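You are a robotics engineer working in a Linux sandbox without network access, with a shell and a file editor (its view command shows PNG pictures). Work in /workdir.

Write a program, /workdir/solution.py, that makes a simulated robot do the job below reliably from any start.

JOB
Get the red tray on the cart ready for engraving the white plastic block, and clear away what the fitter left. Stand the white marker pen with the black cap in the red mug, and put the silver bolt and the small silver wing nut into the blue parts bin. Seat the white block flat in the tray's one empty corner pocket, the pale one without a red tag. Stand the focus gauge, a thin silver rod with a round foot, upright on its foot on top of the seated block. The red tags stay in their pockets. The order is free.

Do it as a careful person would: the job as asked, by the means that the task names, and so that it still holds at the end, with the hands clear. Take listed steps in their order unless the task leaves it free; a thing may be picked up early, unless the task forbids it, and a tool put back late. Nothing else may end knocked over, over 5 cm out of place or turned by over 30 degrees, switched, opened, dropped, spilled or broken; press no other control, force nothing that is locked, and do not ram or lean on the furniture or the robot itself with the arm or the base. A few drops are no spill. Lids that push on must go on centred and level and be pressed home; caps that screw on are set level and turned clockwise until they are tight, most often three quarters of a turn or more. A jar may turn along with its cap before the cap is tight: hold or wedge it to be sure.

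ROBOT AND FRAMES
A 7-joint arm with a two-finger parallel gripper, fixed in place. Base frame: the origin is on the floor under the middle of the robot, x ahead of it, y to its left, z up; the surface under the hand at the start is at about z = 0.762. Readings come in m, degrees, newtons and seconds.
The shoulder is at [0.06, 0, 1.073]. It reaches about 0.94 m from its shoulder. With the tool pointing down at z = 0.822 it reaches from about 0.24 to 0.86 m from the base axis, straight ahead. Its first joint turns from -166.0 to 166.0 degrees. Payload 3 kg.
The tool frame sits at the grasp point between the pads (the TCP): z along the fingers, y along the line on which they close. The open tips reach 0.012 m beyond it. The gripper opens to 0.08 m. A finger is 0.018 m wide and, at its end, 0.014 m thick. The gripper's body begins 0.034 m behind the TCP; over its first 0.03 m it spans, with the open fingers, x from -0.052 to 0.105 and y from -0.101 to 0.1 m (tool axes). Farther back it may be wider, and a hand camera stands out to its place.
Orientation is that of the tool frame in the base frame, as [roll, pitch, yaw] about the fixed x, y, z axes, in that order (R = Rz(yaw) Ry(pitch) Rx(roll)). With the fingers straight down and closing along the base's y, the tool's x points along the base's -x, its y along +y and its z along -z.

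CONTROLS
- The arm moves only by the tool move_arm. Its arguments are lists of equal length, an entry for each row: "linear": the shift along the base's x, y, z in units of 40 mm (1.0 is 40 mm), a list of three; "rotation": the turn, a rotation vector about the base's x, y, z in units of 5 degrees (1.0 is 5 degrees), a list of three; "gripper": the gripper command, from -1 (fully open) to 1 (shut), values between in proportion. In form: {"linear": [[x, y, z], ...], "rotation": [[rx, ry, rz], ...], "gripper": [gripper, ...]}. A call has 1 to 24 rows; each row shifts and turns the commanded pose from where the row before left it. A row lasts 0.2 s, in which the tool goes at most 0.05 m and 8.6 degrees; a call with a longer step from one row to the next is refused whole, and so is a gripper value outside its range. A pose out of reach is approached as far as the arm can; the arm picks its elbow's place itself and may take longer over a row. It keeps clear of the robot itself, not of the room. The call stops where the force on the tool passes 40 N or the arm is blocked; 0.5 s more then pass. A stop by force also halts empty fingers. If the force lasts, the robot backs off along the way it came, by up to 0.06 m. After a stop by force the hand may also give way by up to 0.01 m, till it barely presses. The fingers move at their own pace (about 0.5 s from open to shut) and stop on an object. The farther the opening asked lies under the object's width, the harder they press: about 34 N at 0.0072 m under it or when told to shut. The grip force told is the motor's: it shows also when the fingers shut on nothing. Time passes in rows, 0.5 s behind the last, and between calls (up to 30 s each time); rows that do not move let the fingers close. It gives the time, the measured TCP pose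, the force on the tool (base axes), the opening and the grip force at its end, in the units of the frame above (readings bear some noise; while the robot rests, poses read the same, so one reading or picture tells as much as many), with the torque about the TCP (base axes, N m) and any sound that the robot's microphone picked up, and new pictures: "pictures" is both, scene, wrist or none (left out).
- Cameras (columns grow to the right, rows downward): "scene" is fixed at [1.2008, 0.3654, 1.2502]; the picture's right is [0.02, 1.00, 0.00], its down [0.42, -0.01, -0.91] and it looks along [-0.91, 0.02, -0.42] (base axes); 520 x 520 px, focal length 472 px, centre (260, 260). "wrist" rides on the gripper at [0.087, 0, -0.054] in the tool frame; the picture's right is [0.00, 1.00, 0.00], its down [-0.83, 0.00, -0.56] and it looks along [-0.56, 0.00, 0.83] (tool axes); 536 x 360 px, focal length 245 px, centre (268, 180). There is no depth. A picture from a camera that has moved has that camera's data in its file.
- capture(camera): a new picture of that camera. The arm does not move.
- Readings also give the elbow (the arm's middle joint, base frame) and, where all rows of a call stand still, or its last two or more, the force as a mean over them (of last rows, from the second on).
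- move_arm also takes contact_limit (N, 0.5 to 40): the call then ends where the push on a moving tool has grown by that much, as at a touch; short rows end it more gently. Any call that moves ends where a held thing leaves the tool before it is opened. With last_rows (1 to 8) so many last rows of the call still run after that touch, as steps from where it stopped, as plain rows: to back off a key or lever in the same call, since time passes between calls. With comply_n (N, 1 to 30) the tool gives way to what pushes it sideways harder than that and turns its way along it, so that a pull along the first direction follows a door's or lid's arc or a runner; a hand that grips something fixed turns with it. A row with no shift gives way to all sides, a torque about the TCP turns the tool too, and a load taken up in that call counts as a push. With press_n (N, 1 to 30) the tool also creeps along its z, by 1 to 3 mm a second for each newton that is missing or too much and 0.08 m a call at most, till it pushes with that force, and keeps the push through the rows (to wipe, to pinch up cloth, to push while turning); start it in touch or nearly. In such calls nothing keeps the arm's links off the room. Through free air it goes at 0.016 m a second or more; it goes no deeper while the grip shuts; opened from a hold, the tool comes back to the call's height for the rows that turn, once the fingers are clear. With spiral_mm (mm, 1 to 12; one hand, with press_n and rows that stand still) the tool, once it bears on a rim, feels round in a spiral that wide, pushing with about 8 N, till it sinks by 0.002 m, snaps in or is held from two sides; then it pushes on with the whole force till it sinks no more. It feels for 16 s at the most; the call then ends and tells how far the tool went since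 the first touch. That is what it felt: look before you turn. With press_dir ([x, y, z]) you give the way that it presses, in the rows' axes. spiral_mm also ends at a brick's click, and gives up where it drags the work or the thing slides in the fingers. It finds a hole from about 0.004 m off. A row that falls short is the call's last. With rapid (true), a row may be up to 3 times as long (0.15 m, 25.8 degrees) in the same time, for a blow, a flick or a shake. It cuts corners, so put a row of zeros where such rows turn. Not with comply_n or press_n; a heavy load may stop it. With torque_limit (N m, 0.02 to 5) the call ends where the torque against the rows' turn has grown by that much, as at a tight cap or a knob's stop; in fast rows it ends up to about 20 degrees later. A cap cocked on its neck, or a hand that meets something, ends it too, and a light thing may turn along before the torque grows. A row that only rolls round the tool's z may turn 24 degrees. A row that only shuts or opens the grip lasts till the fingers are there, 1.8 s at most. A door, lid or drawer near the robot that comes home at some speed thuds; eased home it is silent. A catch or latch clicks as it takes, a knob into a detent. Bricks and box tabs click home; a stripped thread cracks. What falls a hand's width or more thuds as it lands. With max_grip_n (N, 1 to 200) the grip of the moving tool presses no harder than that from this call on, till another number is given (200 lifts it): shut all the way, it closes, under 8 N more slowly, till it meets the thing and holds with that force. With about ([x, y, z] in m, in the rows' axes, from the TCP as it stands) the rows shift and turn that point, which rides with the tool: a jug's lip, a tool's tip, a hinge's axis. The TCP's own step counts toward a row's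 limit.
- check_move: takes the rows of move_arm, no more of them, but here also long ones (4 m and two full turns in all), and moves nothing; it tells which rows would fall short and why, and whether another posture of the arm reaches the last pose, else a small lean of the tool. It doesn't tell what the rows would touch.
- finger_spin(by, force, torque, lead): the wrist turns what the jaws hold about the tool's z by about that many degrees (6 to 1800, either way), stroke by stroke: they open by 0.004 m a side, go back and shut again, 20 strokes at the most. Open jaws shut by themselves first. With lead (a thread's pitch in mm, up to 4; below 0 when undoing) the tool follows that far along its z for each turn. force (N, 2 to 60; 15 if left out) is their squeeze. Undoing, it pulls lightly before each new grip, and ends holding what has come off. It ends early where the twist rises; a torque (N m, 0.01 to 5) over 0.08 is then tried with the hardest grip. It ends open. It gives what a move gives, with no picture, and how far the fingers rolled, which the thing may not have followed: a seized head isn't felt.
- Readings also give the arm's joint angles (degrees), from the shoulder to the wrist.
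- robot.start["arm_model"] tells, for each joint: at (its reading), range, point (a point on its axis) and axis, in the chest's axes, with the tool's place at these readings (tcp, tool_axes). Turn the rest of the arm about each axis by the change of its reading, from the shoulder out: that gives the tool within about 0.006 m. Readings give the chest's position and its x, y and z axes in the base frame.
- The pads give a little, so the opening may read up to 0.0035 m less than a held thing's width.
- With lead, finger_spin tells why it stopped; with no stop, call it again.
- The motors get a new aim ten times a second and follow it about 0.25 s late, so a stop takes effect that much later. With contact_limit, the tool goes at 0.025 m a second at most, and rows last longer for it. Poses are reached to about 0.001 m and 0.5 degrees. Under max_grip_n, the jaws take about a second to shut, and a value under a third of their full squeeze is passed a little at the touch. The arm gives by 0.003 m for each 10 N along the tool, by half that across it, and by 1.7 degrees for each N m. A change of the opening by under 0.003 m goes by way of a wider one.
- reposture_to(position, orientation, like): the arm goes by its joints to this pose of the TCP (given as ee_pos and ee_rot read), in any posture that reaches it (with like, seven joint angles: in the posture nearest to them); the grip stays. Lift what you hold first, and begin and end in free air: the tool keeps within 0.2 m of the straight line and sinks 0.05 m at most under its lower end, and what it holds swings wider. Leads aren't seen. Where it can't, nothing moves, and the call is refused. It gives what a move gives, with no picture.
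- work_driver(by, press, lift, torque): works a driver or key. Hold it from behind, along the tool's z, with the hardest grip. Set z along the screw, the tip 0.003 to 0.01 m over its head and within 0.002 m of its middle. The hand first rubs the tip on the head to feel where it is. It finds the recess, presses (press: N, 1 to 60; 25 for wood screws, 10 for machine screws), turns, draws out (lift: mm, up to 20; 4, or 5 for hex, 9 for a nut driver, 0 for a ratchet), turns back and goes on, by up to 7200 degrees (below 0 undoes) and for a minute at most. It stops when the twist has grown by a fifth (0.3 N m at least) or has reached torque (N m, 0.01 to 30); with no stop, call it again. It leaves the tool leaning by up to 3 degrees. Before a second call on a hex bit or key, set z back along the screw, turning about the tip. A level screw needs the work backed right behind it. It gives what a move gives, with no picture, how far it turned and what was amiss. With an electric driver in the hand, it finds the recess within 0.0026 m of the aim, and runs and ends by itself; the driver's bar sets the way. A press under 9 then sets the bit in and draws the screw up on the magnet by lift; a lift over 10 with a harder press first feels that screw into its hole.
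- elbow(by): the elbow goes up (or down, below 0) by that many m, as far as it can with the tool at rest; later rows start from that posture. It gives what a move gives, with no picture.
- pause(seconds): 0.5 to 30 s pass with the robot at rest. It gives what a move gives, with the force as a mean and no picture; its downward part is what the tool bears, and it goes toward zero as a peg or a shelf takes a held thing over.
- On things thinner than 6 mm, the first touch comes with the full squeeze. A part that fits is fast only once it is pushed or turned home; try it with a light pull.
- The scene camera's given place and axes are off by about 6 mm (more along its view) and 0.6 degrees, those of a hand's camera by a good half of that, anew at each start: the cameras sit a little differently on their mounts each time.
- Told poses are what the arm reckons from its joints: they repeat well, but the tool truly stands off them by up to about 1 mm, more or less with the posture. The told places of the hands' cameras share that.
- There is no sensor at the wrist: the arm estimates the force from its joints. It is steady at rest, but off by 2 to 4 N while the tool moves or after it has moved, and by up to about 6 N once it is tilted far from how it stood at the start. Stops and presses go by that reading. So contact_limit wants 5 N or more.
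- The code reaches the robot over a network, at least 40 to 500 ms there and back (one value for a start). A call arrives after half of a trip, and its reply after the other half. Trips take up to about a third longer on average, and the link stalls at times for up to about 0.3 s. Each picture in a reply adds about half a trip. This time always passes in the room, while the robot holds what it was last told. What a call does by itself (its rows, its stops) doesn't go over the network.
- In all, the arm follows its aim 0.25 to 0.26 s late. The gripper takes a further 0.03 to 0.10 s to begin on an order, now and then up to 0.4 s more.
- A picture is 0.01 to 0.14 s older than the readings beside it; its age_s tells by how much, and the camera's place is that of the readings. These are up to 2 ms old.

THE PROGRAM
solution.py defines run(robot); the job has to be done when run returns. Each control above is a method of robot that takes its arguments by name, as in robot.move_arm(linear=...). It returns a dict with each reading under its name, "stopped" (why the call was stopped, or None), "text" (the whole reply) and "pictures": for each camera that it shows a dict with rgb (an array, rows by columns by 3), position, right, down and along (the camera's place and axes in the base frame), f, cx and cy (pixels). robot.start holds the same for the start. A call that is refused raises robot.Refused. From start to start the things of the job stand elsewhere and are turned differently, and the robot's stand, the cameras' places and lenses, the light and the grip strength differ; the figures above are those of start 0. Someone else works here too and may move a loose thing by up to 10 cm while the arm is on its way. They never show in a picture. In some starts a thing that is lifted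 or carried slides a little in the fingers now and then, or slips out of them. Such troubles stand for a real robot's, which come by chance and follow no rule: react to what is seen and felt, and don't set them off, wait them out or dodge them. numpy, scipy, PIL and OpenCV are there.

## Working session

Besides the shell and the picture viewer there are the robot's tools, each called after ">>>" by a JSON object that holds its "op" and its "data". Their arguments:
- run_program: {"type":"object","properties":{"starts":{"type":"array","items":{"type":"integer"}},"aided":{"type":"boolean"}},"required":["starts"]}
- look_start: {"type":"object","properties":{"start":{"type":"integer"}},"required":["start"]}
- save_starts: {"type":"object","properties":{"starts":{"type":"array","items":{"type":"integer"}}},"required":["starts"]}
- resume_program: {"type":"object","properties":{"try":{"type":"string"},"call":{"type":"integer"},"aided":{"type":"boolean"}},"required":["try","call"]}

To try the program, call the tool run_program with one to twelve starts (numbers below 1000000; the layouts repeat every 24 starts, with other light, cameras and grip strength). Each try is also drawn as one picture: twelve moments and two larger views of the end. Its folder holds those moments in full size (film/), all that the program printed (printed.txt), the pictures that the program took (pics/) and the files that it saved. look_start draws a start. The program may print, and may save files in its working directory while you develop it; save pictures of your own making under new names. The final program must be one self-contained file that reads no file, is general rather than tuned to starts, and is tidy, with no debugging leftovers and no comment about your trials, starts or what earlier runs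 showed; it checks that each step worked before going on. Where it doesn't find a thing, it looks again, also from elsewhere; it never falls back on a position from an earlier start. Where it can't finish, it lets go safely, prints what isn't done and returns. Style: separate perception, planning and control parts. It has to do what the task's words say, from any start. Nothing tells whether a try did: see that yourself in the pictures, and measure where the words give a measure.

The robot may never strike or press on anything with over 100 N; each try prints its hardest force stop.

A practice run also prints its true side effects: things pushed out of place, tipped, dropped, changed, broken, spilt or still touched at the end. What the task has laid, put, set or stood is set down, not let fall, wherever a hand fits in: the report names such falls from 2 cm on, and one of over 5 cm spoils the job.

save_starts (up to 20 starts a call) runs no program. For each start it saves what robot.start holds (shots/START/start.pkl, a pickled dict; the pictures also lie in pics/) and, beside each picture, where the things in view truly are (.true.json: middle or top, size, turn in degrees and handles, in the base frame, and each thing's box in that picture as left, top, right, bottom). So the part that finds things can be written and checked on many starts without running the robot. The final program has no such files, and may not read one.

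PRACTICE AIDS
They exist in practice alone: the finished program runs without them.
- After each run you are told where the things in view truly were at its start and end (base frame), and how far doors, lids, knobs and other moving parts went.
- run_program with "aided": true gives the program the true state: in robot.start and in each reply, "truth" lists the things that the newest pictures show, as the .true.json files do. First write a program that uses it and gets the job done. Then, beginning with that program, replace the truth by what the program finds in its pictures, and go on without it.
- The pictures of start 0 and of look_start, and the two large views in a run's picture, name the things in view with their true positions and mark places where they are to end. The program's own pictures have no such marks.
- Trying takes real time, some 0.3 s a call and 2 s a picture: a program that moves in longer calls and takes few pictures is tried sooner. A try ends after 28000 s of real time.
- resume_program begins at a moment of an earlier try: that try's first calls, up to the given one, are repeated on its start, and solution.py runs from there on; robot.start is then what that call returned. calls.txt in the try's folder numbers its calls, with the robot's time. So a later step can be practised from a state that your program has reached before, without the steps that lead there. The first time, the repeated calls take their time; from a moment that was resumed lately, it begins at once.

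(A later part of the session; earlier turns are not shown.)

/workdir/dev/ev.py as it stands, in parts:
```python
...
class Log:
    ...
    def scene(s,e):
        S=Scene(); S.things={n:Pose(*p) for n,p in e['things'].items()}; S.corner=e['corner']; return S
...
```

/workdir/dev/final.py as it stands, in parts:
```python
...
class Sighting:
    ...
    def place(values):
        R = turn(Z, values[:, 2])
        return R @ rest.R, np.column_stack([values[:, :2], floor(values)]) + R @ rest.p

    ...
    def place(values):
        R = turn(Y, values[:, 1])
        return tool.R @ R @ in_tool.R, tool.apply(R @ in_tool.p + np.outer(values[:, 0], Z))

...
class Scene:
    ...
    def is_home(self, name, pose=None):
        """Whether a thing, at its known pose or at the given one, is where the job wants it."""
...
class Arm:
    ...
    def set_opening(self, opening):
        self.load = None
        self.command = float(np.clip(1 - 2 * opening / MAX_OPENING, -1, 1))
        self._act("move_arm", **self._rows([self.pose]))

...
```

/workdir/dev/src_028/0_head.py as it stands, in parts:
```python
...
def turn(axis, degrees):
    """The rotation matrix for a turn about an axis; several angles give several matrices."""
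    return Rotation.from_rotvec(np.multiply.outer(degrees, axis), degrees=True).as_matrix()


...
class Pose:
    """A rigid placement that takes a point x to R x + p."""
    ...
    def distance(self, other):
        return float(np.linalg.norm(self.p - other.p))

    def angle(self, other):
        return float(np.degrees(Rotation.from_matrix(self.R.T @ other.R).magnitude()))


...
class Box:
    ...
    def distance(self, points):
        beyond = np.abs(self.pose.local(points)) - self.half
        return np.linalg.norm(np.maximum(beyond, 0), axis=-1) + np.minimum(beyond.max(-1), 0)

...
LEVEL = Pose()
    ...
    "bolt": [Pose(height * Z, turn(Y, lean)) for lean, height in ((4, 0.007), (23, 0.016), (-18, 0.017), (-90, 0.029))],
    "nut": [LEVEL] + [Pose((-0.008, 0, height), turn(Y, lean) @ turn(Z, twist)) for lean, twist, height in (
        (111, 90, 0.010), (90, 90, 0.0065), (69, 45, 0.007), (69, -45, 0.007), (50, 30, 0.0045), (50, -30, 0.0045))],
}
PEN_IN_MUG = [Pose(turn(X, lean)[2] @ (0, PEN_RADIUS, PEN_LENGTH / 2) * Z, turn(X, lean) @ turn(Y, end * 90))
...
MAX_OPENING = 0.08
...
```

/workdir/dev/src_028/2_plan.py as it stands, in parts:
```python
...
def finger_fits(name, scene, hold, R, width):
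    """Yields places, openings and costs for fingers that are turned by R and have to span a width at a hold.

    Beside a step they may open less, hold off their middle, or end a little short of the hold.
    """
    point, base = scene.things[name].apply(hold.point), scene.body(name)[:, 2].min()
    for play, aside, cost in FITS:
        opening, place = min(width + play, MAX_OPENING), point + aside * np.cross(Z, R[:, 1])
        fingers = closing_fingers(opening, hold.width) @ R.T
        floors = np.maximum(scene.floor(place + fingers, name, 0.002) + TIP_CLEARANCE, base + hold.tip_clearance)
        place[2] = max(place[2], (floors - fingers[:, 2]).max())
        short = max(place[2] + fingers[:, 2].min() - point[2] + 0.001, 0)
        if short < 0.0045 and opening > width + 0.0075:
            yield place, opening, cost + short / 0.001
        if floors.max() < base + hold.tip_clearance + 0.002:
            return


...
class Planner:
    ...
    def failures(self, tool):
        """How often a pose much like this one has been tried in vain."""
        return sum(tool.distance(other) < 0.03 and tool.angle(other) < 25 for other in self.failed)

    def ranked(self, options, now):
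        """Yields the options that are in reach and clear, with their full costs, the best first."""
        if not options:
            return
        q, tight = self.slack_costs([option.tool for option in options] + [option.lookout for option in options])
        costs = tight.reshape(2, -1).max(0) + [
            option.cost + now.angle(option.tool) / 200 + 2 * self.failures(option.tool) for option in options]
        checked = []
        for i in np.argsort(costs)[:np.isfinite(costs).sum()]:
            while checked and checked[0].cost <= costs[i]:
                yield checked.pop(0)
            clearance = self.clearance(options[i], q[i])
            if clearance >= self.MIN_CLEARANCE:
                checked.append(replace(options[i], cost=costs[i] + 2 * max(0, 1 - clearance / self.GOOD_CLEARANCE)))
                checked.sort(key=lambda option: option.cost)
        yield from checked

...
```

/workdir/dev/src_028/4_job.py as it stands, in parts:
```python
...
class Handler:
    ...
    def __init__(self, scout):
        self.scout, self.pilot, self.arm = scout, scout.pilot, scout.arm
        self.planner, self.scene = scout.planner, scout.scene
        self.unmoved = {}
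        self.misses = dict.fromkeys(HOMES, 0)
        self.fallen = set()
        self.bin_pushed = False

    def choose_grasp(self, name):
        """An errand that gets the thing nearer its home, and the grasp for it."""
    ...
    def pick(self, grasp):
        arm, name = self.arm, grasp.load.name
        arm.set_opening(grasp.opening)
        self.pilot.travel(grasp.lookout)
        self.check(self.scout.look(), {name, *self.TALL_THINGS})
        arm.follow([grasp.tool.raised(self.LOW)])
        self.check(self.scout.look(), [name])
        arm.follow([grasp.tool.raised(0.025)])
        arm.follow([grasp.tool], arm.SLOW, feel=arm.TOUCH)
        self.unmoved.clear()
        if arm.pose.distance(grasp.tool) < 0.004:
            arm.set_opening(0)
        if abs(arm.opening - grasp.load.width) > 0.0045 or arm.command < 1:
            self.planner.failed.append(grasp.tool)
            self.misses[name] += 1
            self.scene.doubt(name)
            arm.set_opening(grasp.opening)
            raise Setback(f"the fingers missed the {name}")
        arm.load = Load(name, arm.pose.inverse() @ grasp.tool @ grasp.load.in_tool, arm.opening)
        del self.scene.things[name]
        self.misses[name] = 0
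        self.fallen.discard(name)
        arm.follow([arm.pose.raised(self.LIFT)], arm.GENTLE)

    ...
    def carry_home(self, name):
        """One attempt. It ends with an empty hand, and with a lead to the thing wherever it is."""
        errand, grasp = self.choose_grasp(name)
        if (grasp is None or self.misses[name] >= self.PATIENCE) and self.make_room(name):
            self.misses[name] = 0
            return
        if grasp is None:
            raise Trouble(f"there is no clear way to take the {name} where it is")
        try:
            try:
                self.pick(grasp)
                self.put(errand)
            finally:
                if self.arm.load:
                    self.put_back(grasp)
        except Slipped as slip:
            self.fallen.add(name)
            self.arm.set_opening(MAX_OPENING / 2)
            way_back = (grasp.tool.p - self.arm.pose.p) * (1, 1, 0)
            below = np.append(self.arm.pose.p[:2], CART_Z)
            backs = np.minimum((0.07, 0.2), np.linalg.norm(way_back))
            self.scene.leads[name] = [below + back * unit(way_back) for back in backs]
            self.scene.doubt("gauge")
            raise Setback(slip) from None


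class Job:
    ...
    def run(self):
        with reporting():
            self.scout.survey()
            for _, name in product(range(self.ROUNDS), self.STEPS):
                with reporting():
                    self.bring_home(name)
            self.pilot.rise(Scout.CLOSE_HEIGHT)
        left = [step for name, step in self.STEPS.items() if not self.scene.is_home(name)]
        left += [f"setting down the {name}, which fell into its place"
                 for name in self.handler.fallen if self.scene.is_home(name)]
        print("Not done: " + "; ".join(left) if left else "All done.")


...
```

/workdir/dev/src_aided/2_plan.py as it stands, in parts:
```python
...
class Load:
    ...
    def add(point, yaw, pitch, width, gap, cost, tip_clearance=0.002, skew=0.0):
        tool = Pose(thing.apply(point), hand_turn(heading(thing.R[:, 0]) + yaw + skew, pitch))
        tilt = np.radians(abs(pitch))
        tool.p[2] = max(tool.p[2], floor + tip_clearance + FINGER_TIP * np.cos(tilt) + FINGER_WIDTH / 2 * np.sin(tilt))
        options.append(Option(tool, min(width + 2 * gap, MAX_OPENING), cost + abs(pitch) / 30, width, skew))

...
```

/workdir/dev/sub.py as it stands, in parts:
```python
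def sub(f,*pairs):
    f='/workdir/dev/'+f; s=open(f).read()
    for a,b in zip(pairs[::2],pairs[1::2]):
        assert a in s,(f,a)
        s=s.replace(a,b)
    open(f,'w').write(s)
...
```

View /workdir/dev/a.png

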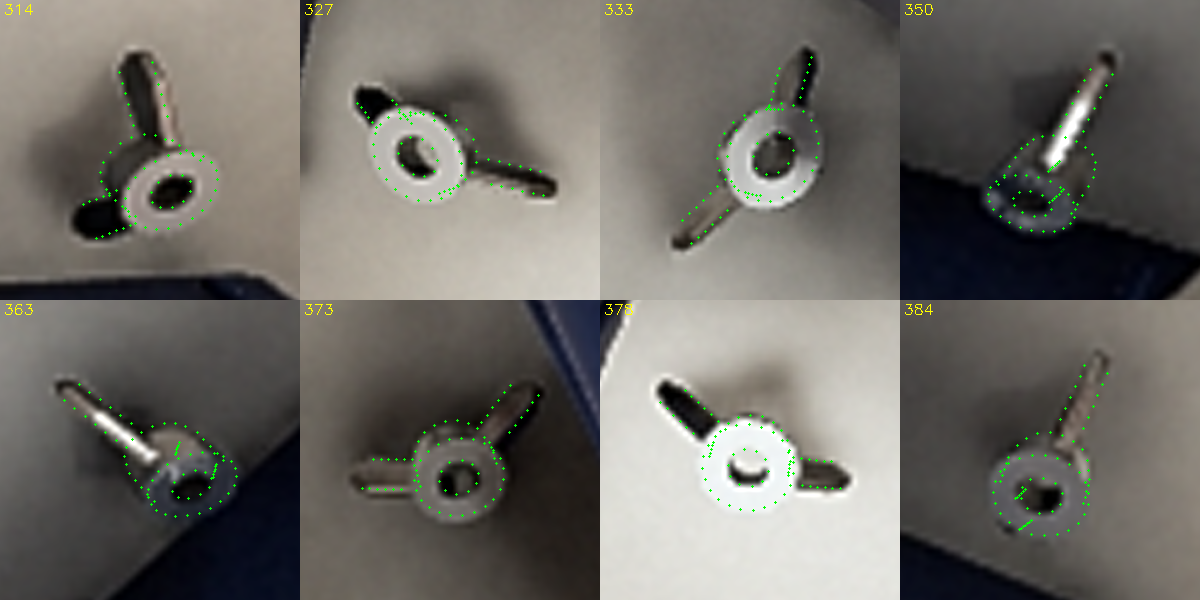

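```bash
cd /workdir/dev; export OMP_NUM_THREADS=1 OPENBLAS_NUM_THREADS=1; cp src_021/*.py src/; cat > t.py <<'E'
from sub import *
sub('src/4_job.py','''        self.bin_pushed = False

''','''        self.fallen = set()
        self.bin_pushed = False

''','''        self.misses[name] = 0
        arm.follow''','''        self.misses[name] = 0
        self.fallen.discard(name)
        arm.follow''','''            self.arm.set_opening(MAX_OPENING / 2)
''','''            self.fallen.add(name)
            self.arm.set_opening(MAX_OPENING / 2)
''','''        print("Not done: "''','''        left += [f"setting down the {name}, which fell into its place"
                 for name in self.handler.fallen if self.scene.is_home(name)]
        print("Not done: "''')
sub('src/0_head.py','''    "nut": [LEVEL] + [Pose((-0.008, 0, height), turn(Y, lean) @ turn(Z, twist)) for lean, twist, height in (
        (111, 90, 0.010), (90, 90, 0.0065), (69, 45, 0.007), (69, -45, 0.007), (50, 30, 0.0045), (50, -30, 0.0045))],
''','''    "nut": [LEVEL, Pose(0.020 * Z, turn(X, 180))] + [
        Pose((-0.008, 0, height), turn(Y, lean) @ turn(Z, twist)) for lean, twist, height in (
            (111, 90, 0.010), (90, 90, 0.0065), (69, 45, 0.007), (69, -45, 0.007), (50, 30, 0.0045), (50, -30, 0.0045))],
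''')
sub('src/2_plan.py','''        short = max(place[2] + fingers[:, 2].min() - point[2] + 0.001, 0)
        if short < 0.0045 and opening > width + 0.0075:
            yield place, opening, cost + short / 0.001
''','''        depth = point[2] - place[2] - fingers[:, 2].min()
        if depth > -0.0035 and opening > width + 0.0075:
            yield place, opening, cost + max(0.005 - depth, 0) / 0.0012
''','''    Beside a step they may open less, hold off their middle, or end a little short of the hold.
''','''    Their tips should reach well past the hold. Beside a step they may open less, hold off their middle, or end short.
''','''            option.cost + now.angle(option.tool) / 200 + 2 * self.failures(option.tool) for option in options]
''','''            option.cost + now.angle(option.tool) / 200 + now.distance(option.tool) / 0.15
            + 2 * self.failures(option.tool) for option in options]
''')
E
python t.py; awk 'length>120{print FILENAME": "FNR}' src/*.py; python plan_test.py 0 > /tmp/p0 & python plan_test.py 1 > /tmp/p1; wait; sort -n /tmp/p0 /tmp/p1 | cut -c1-260; cat drop_test.py
```

```text
src/0_head.py: 167
 0 | bolt k0 w9 o31 x-9 t10>20 z0.800 | nut k0 w37 o59 x-0 t-10>20 z0.800 | pen k0 w18 o40 x47 t33>-39 z0.885 | block k0 w72 o80 x0 t0>0 z0.783 | gauge k0 w7 o29 x-5 t0>0 z0.842 9.7s
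 1 | bolt k0 w9 o31 x-9 t10>20 z0.800 | nut k0 w37 o59 x-0 t18>20 z0.800 | pen k0 w18 o40 x47 t33>-39 z0.885 | block k0 w44 o66 x0 t0>0 z0.783 | gauge k0 w7 o29 x-5 t10>10 z0.842 9.3s
 2 | bolt k0 w9 o31 x-9 t10>20 z0.800 | nut k0 w37 o59 x0 t-18>20 z0.800 | pen k0 w18 o40 x47 t33>-39 z0.885 | block k0 w44 o66 x12 t18>18 z0.786 | gauge k0 w7 o29 x-5 t0>0 z0.842 8.3s
 3 | bolt k0 w9 o31 x-9 t10>20 z0.800 | nut k0 w37 o59 x-0 t-10>20 z0.800 | pen k0 w18 o40 x47 t33>-39 z0.885 | block k0 w44 o66 x0 t0>0 z0.783 | gauge k0 w7 o29 x-5 t0>0 z0.842 10.0s
 4 | bolt k0 w9 o31 x-9 t10>20 z0.800 | nut k0 w37 o59 x0 t0>20 z0.800 | pen k0 w18 o40 x47 t-25>47 z0.885 | block k0 w44 o66 x0 t0>0 z0.783 | gauge k0 w7 o29 x-5 t18>18 z0.842 10.6s
 5 | bolt k0 w9 o31 x-9 t10>20 z0.800 | nut k0 w37 o59 x-0 t10>20 z0.800 | pen k0 w18 o40 x-47 t33>-39 z0.885 | block k0 w44 o66 x-0 t-10>-10 z0.785 | gauge k0 w7 o29 x-5 t0>0 z0.842 9.9s
 6 | bolt k0 w9 o31 x-9 t10>20 z0.800 | nut k0 w37 o59 x0 t0>20 z0.800 | pen k0 w18 o40 x-47 t33>-39 z0.885 | block k0 w44 o66 x0 t0>0 z0.783 | gauge k0 w7 o29 x-5 t25>25 z0.842 7.7s
 7 | bolt k0 w9 o31 x-9 t10>20 z0.800 | nut k0 w37 o59 x-0 t-10>20 z0.800 | pen k0 w18 o40 x47 t33>-39 z0.885 | block k0 w44 o66 x0 t10>10 z0.785 | gauge k0 w7 o29 x-5 t10>10 z0.842 9.8s
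 8 | bolt k0 w9 o31 x-9 t10>20 z0.800 | nut k0 w37 o59 x-0 t10>20 z0.800 | pen k0 w18 o40 x-47 t33>-39 z0.885 | block k0 w44 o66 x0 t18>18 z0.786 | gauge k0 w7 o29 x-5 t0>0 z0.842 8.9s
 9 | bolt k0 w9 o31 x3 t18>20 z0.800 | nut k0 w37 o59 x-0 t-10>20 z0.800 | pen k0 w18 o40 x-47 t33>-39 z0.885 | block k0 w72 o80 x-0 t18>18 z0.786 | gauge k0 w7 o29 x-5 t0>0 z0.842 8.1s
10 | bolt k0 w9 o31 x-9 t10>20 z0.800 | nut k0 w37 o59 x0 t0>20 z0.800 | pen k0 w18 o40 x-47 t33>-39 z0.885 | block k0 w44 o66 x0 t10>10 z0.785 | gauge k0 w7 o29 x-5 t0>0 z0.842 7.1s
11 | bolt k0 w9 o31 x-9 t10>20 z0.800 | nut k0 w37 o59 x0 t-18>20 z0.800 | pen k0 w18 o40 x47 t33>-39 z0.885 | block k0 w44 o66 x-0 t10>10 z0.785 | gauge k0 w11 o33 x-5 t18>18 z0.842 11.4s
12 | bolt k0 w9 o31 x-9 t10>20 z0.800 | nut k0 w37 o59 x0 t0>20 z0.800 | pen k0 w18 o40 x-47 t33>-39 z0.885 | block k0 w44 o66 x0 t0>0 z0.783 | gauge k0 w7 o29 x-5 t0>0 z0.842 8.8s
13 | bolt k0 w9 o31 x-9 t10>20 z0.800 | nut k0 w37 o59 x0 t0>20 z0.800 | pen k0 w18 o40 x-47 t33>-39 z0.885 | block k0 w44 o66 x0 t10>10 z0.785 | gauge k0 w7 o29 x-5 t0>0 z0.842 9.8s
14 | bolt k0 w9 o31 x-9 t10>20 z0.800 | nut k0 w37 o59 x0 t0>20 z0.800 | pen k0 w18 o40 x-47 t33>-39 z0.885 | block k0 w44 o66 x-0 t10>10 z0.785 | gauge k0 w7 o29 x-5 t0>0 z0.842 9.3s
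15 | bolt k0 w9 o31 x-9 t10>20 z0.800 | nut k0 w37 o59 x-0 t-10>20 z0.800 | pen k0 w18 o40 x47 t33>-39 z0.885 | block k0 w44 o66 x0 t0>0 z0.783 | gauge k0 w7 o29 x-5 t0>0 z0.842 8.9s
16 | bolt k0 w9 o31 x-9 t10>20 z0.800 | nut k0 w37 o59 x0 t-10>20 z0.800 | pen k0 w18 o40 x-47 t33>-39 z0.885 | block k0 w72 o80 x-0 t-10>-10 z0.785 | gauge k0 w7 o29 x-5 t0>0 z0.842 9.8s
17 | bolt k0 w9 o31 x-9 t10>20 z0.800 | nut k0 w37 o59 x0 t-18>20 z0.800 | pen k0 w18 o40 x-47 t33>-39 z0.885 | block k0 w44 o66 x-12 t-18>-18 z0.786 | gauge k0 w7 o29 x-5 t0>0 z0.842 9.2s
18 | bolt k0 w9 o31 x-9 t10>20 z0.800 | nut k0 w37 o59 x-0 t-10>20 z0.800 | pen k0 w18 o40 x47 t33>-39 z0.885 | block k0 w44 o66 x0 t0>0 z0.783 | gauge k0 w7 o29 x-5 t0>0 z0.842 7.2s
19 | bolt k0 w9 o31 x-9 t10>20 z0.800 | nut k0 w37 o59 x0 t0>20 z0.800 | pen k0 w18 o40 x-47 t33>-39 z0.885 | block k0 w44 o66 x-0 t10>10 z0.785 | gauge k0 w7 o29 x-5 t0>0 z0.842 9.5s
20 | bolt k0 w9 o31 x-9 t10>20 z0.800 | nut k0 w37 o59 x0 t0>20 z0.800 | pen k0 w18 o40 x-47 t25>-47 z0.885 | block k0 w44 o66 x0 t0>0 z0.783 | gauge k0 w7 o29 x-5 t0>0 z0.842 10.2s
21 | bolt k0 w9 o31 x-9 t10>20 z0.800 | nut k0 w37 o59 x0 t0>20 z0.800 | pen k0 w18 o40 x-47 t33>-39 z0.885 | block k0 w44 o66 x0 t0>0 z0.783 | gauge k0 w7 o29 x-5 t0>0 z0.842 9.4s
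22 | bolt k0 w9 o31 x-9 t10>20 z0.800 | nut k0 w37 o59 x0 t0>20 z0.800 | pen k0 w18 o40 x-47 t33>-39 z0.885 | block k0 w44 o66 x0 t0>0 z0.783 | gauge k0 w7 o29 x-5 t0>0 z0.842 10.0s
23 | bolt k0 w57 o79 x0 t-10>20 z0.800 | nut k0 w37 o59 x-0 t-25>20 z0.800 | pen k0 w18 o40 x-47 t33>-39 z0.885 | block k0 w44 o66 x0 t0>0 z0.783 | gauge k0 w7 o29 x-5 t0>0 z0.842 7.6s
from plan_test import *
rng=np.random.default_rng(1)
for n,ri in eval(sys.argv[1]):
    res=[]; t0=time.time()
    for s in list(range(24))*2:
        d,S,P=layout(s); now=Pose(d['ee_pos'],hand_turn(0))
        for m in HOMES:
            if m==n: break
            if m=='block': S.things[m]=S.pocket.raised(.0075)
            else: del S.things[m]
        a=S.things.pop(n).p; b=S.pocket.p if n in('block','gauge') else S.things[HOMES[n]].p
        while 1:
            p=a+(b-a)*rng.random()+rng.normal(0,.02,3); p[2]=S.floor(p[None],n)[0]
            pose=Pose(p,turn(Z,rng.random()*360))@RESTS[n][ri]
            if S.gaps(pose.apply(surface(SOLIDS[n],.005))).min()>0.001 and not S.over('bin',BIN_SIZE,p) and not S.over('block',BLOCK_SIZE,p) and np.hypot(*(p-S.things['mug'].p)[:2])>.04: break
        S.things[n]=pose
        g,pl,k=plan(P,n,now)
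        near=min((S.gaps(pose.p[None],[o for o in S.things if o!=m])[0],m) for m in S.things if m!=n)
        res.append(g is not None)
        if not g: print('  ',n,s,'k',k,near[1],round(near[0],3),'r',round(P.kinematics.radius(p),2))
        elif n=='gauge': print(f'[{k} {tl(g):.0f}>{tl(pl):.0f}]',end='')
    print(n,ri,np.mean(res).round(2),round((time.time()-t0)/len(res),1),flush=True)
```

```bash
cd /workdir/dev && awk 'length>120 {print FILENAME": "FNR}' src/*.py; sed -n 135,200p src/0_head.py; cat build.sh; wc -l src/*.py
```

```text
src/0_head.py: 167
        return np.array([(self.radius * np.cos(a), self.radius * np.sin(a), z) for a in angles for z in heights])


# The gauge's rod leans a little on its foot, and ends in a flat tab.
ROD = Pose(FOOT_HEIGHT * Z, turn(Y, -ROD_LEAN))
TAB = ROD @ Pose((ROD_LENGTH + TAB_SIZE[2] / 2) * Z)

# Block, pen and bolt have their origins in their middles, the others under their feet.
SOLIDS = {
    "bin": [Box((side * 0.0725, 0, 0.0625), (0.005, BIN_SIZE[1], BIN_SIZE[2])) for side in (-1, 1)] + [
        Box((0, 0.113, 0.0625), (BIN_SIZE[0], 0.007, BIN_SIZE[2])),
        Box((0, 0.108, 0.115), (BIN_SIZE[0], 0.017, 0.020)),
        Box((0, -0.114, BIN_FRONT_HEIGHT / 2), (BIN_SIZE[0], 0.010, BIN_FRONT_HEIGHT)),
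        Box((0, 0, 0.006), (0.14, 0.22, 0.012))],
    "mug": [Tube(MUG_RADIUS, 0, MUG_HEIGHT, MUG_BORE), Box((0.057, 0, 0.052), (0.040, 0.012, 0.074))],
    "block": [Box(NONE, BLOCK_SIZE)],
    "gauge": [Tube(FOOT_RADIUS, 0, FOOT_HEIGHT), Box(ROD.apply(0.034 * Z), (*TAB_SIZE[:2], 0.066), ROD.R)],
    "pen": [Box(NONE, (PEN_LENGTH, 2 * PEN_RADIUS, 2 * PEN_RADIUS))],
    "bolt": [Box(NONE, (0.058, 0.010, 0.010)), Box((-0.0255, 0, 0), (0.007, 0.019, 0.017))],
    "nut": [Tube(0.007, 0, 0.009), Box((0, 0, 0.013), (0.038, 0.004, 0.012))],
}

# The ways each thing can rest on a level floor, or lean on a step. The usual one comes first.
LEVEL = Pose()
RESTS = {
    "tray": [LEVEL], "plate": [LEVEL], "bin": [LEVEL], "mug": [LEVEL],
    "block": [Pose(BLOCK_SIZE[2] / 2 * Z)],
    "gauge": [LEVEL] + [Pose((0, side * 0.036, 0.013), turn(X, side * 98)) for side in (1, -1)],
    "pen": [Pose(height * Z, turn(Y, lean)) for lean, height in ((0, PEN_RADIUS), (10, 0.021), (-10, 0.021))],
    "bolt": [Pose(height * Z, turn(Y, lean)) for lean, height in ((4, 0.007), (23, 0.016), (-18, 0.017), (-90, 0.029))],
    "nut": [LEVEL, Pose(0.020 * Z, turn(X, 180))] + [
        Pose((-0.008, 0, height), turn(Y, lean) @ turn(Z, twist)) for lean, twist, height in (
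            (111, 90, 0.010), (90, 90, 0.0065), (69, 45, 0.007), (69, -45, 0.007), (50, 30, 0.0045), (50, -30, 0.0045))],
}
PEN_IN_MUG = [Pose(turn(X, lean)[2] @ (0, PEN_RADIUS, PEN_LENGTH / 2) * Z, turn(X, lean) @ turn(Y, end * 90))
              for lean in (14, 22, 30) for end in (1, -1)]

# The hand without its fingers, in the tool frame: palm, side box, camera with stalk, and wrist.
HAND_SOLIDS = [
    Box((0, 0, -0.047), (0.050, 0.203, 0.026)),
    Box((0, 0, -0.084), (0.064, 0.204, 0.048)),
    Box((0, 0.008, -0.120), (0.072, 0.190, 0.024)),
    Box((0, -0.045, -0.135), (0.072, 0.090, 0.040)),
    Box((-0.041, 0, -0.067), (0.022, 0.032, 0.046)),
    Box((0.097, 0, -0.070), (0.026, 0.026, 0.026), turn(Y, -34)),
    Box((0.058, 0, -0.086), (0.066, 0.012, 0.012), turn(Y, -22)),
    Tube(0.045, -0.25, -0.10),
]
FINGER_TIP, FINGER_WIDTH, FINGER_THICKNESS = 0.012, 0.018, 0.015
MAX_OPENING = 0.08
CAMERA_IN_TOOL = Pose((0.087, 0, -0.054), turn(Y, -34.3) @ turn(Z, 90))


def finger_solids(opening):
    """Both fingers at an opening, in the tool frame."""
    return [Box((0, side * (opening / 2 + y), z), size) for side in (-1, 1) for y, z, size in (
        (FINGER_THICKNESS / 2, 0.0, (FINGER_WIDTH, FINGER_THICKNESS, 2 * FINGER_TIP)),
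        (0.0160, -0.024, (0.022, 0.020, 0.024)))]


def knuckles(opening):
    """Where the fingers join the palm, in the tool frame."""
    return [Box((0, side * (opening / 2 + 0.02), -0.04), (0.03, 0.035, 0.02)) for side in (-1, 1)]


def surface(solids, step):
cd /workdir/dev
cat src/*.py > final.py
if [ "$1" = final ]; then cp final.py ../solution.py; else cat pre.py final.py wrap.py $1 > ../solution.py; fi
cd ..; python -c "import solution; print('ok', len(open('solution.py').readlines()))"; python -m pyflakes dev/final.py 2>/dev/null
  207 src/0_head.py
  177 src/1a_shapes.py
  326 src/1b_view.py
  177 src/1c_scene.py
  443 src/2_plan.py
  139 src/3_control.py
  351 src/4_job.py
 1820 total
```

```bash
cd /workdir/dev && python - <<'E'
s=open('src/0_head.py').read()
a='''        Pose((-0.008, 0, height), turn(Y, lean) @ turn(Z, twist)) for lean, twist, height in (
            (111, 90, 0.010), (90, 90, 0.0065), (69, 45, 0.007), (69, -45, 0.007), (50, 30, 0.0045), (50, -30, 0.0045))],
'''
b='''        Pose((-0.008, 0, height), turn(Y, lean) @ turn(Z, twist)) for lean, twist, height in (
            (111, 90, 0.010), (90, 90, 0.0065), (69, 45, 0.007), (69, -45, 0.007),
            (50, 30, 0.0045), (50, -30, 0.0045))],
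'''
assert a in s
open('src/0_head.py','w').write(s.replace(a,b))
E
awk 'length>120 {print FILENAME": "FNR}' src/*.py; sed -n 1,135p src/0_head.py; sed -n 200,210p src/0_head.py
```

```text
"""Clears the red tray, seats the white block in it and stands the focus gauge on the block.

The parts, in order: geometry, perception, planning, control, and the job that joins them.
Lengths are in metres and angles in degrees. Poses are in the base frame unless said otherwise.
"""
from contextlib import contextmanager
from copy import copy
from dataclasses import dataclass, replace
from functools import cache
from itertools import chain, count, cycle, islice, product

import cv2
import numpy as np
from scipy.ndimage import map_coordinates
from scipy.spatial.transform import Rotation

HOMES = dict(bolt="bin", nut="bin", pen="mug", block="tray", gauge="block")


class Trouble(Exception):
    """A step could not be planned or did not work."""


# ======================================================================================
# Geometry
# ======================================================================================

X, Y, Z = np.eye(3)
NONE = np.zeros(3)

CART_Z = 0.762
PLATE_SIZE = (0.23, 0.23, 0.0165)
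TRAY_SIZE = (0.345, 0.2575, 0.007)
POCKET_SIZE = (0.0775, 0.0495, 0.003)
CORNER_POCKET = (0.124, 0.094)
BLOCK_SIZE = (0.072, 0.044, 0.015)
BIN_SIZE = (0.148, 0.233, 0.125)
BIN_FRONT_HEIGHT, BIN_FLOOR, BIN_LEDGE = 0.064, 0.004, 0.101
MUG_RADIUS, MUG_BORE, MUG_HEIGHT, MUG_FLOOR = 0.038, 0.034, 0.097, 0.009
PEN_LENGTH, PEN_RADIUS = 0.135, 0.009
FOOT_RADIUS, FOOT_HEIGHT = 0.013, 0.005
ROD_RADIUS, ROD_LENGTH, ROD_LEAN = 0.0027, 0.045, 5.3
TAB_SIZE = (0.0115, 0.007, 0.022)


def turn(axis, degrees):
    """The rotation matrix for a turn about an axis; several angles give several matrices."""
    return Rotation.from_rotvec(np.multiply.outer(degrees, axis), degrees=True).as_matrix()


def wrap(degrees):
    return (degrees + 180.0) % 360.0 - 180.0


def heading(vector):
    return np.degrees(np.arctan2(vector[1], vector[0]))


def unit(vectors):
    return vectors / np.maximum(np.linalg.norm(vectors, axis=-1, keepdims=True), 1e-12)


def angle_between(a, b):
    return np.degrees(np.arccos(np.clip(a @ b, -1, 1)))


def distinct(points, apart):
    """The points without those that lie near an earlier one."""
    return [p for i, p in enumerate(points) if all(np.linalg.norm(p - other) > apart for other in points[:i])]


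class Pose:
    """A rigid placement that takes a point x to R x + p."""

    def __init__(self, p=(0.0, 0.0, 0.0), R=np.eye(3)):
        self.p = np.array(p, float)
        self.R = np.array(R, float)

    def __matmul__(self, other):
        return Pose(self.apply(other.p), self.R @ other.R)

    def apply(self, points):
        return np.asarray(points) @ self.R.T + self.p

    def local(self, points):
        return (np.asarray(points) - self.p) @ self.R

    def inverse(self):
        return Pose(-self.p @ self.R, self.R.T)

    def raised(self, height):
        return Pose(self.p + height * Z, self.R)

    def distance(self, other):
        return float(np.linalg.norm(self.p - other.p))

    def angle(self, other):
        return float(np.degrees(Rotation.from_matrix(self.R.T @ other.R).magnitude()))


def hand_turn(yaw, pitch=0.0, roll=0.0):
    """Fingers down and the camera facing the heading yaw; pitch raises the camera's side."""
    return turn(Z, yaw) @ turn(X, roll) @ np.diag([-1.0, 1.0, -1.0]) @ turn(Y, pitch)


class Box:
    def __init__(self, centre, size, R=np.eye(3)):
        self.pose, self.half = Pose(centre, R), np.array(size) / 2

    def distance(self, points):
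        beyond = np.abs(self.pose.local(points)) - self.half
        return np.linalg.norm(np.maximum(beyond, 0), axis=-1) + np.minimum(beyond.max(-1), 0)

    def surface(self, step):
        ticks = [np.linspace(-h, h, int(np.ceil(2 * h / step)) + 1) for h in self.half]
        grid = np.array(list(product(*ticks)))
        return self.pose.apply(grid[np.isclose(np.abs(grid), self.half).any(1)])


class Tube:
    """A cylinder about the z axis, solid unless it has a bore."""

    def __init__(self, radius, low, high, bore=None):
        self.radius, self.low, self.high, self.bore = radius, low, high, bore

    def distance(self, points):
        r = np.hypot(points[..., 0], points[..., 1])
        side = r - self.radius if self.bore is None else np.maximum(r - self.radius, self.bore - r)
        end = np.maximum(points[..., 2] - self.high, self.low - points[..., 2])
        return np.hypot(np.maximum(side, 0), np.maximum(end, 0)) + np.minimum(np.maximum(side, end), 0)

    def surface(self, step):
        angles = np.linspace(0, 2 * np.pi, int(np.ceil(2 * np.pi * self.radius / step)), endpoint=False)
        heights = np.linspace(self.low, self.high, int(np.ceil((self.high - self.low) / step)) + 1)
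        return np.array([(self.radius * np.cos(a), self.radius * np.sin(a), z) for a in angles for z in heights])

def surface(solids, step):
    return np.vstack([solid.surface(step) for solid in solids])


@cache
def closing_fingers(opening, width):
    """Points on both fingers on their way from an opening to a thing's width, in the tool frame."""
    return surface(finger_solids(opening) + finger_solids(width), 0.005)
```

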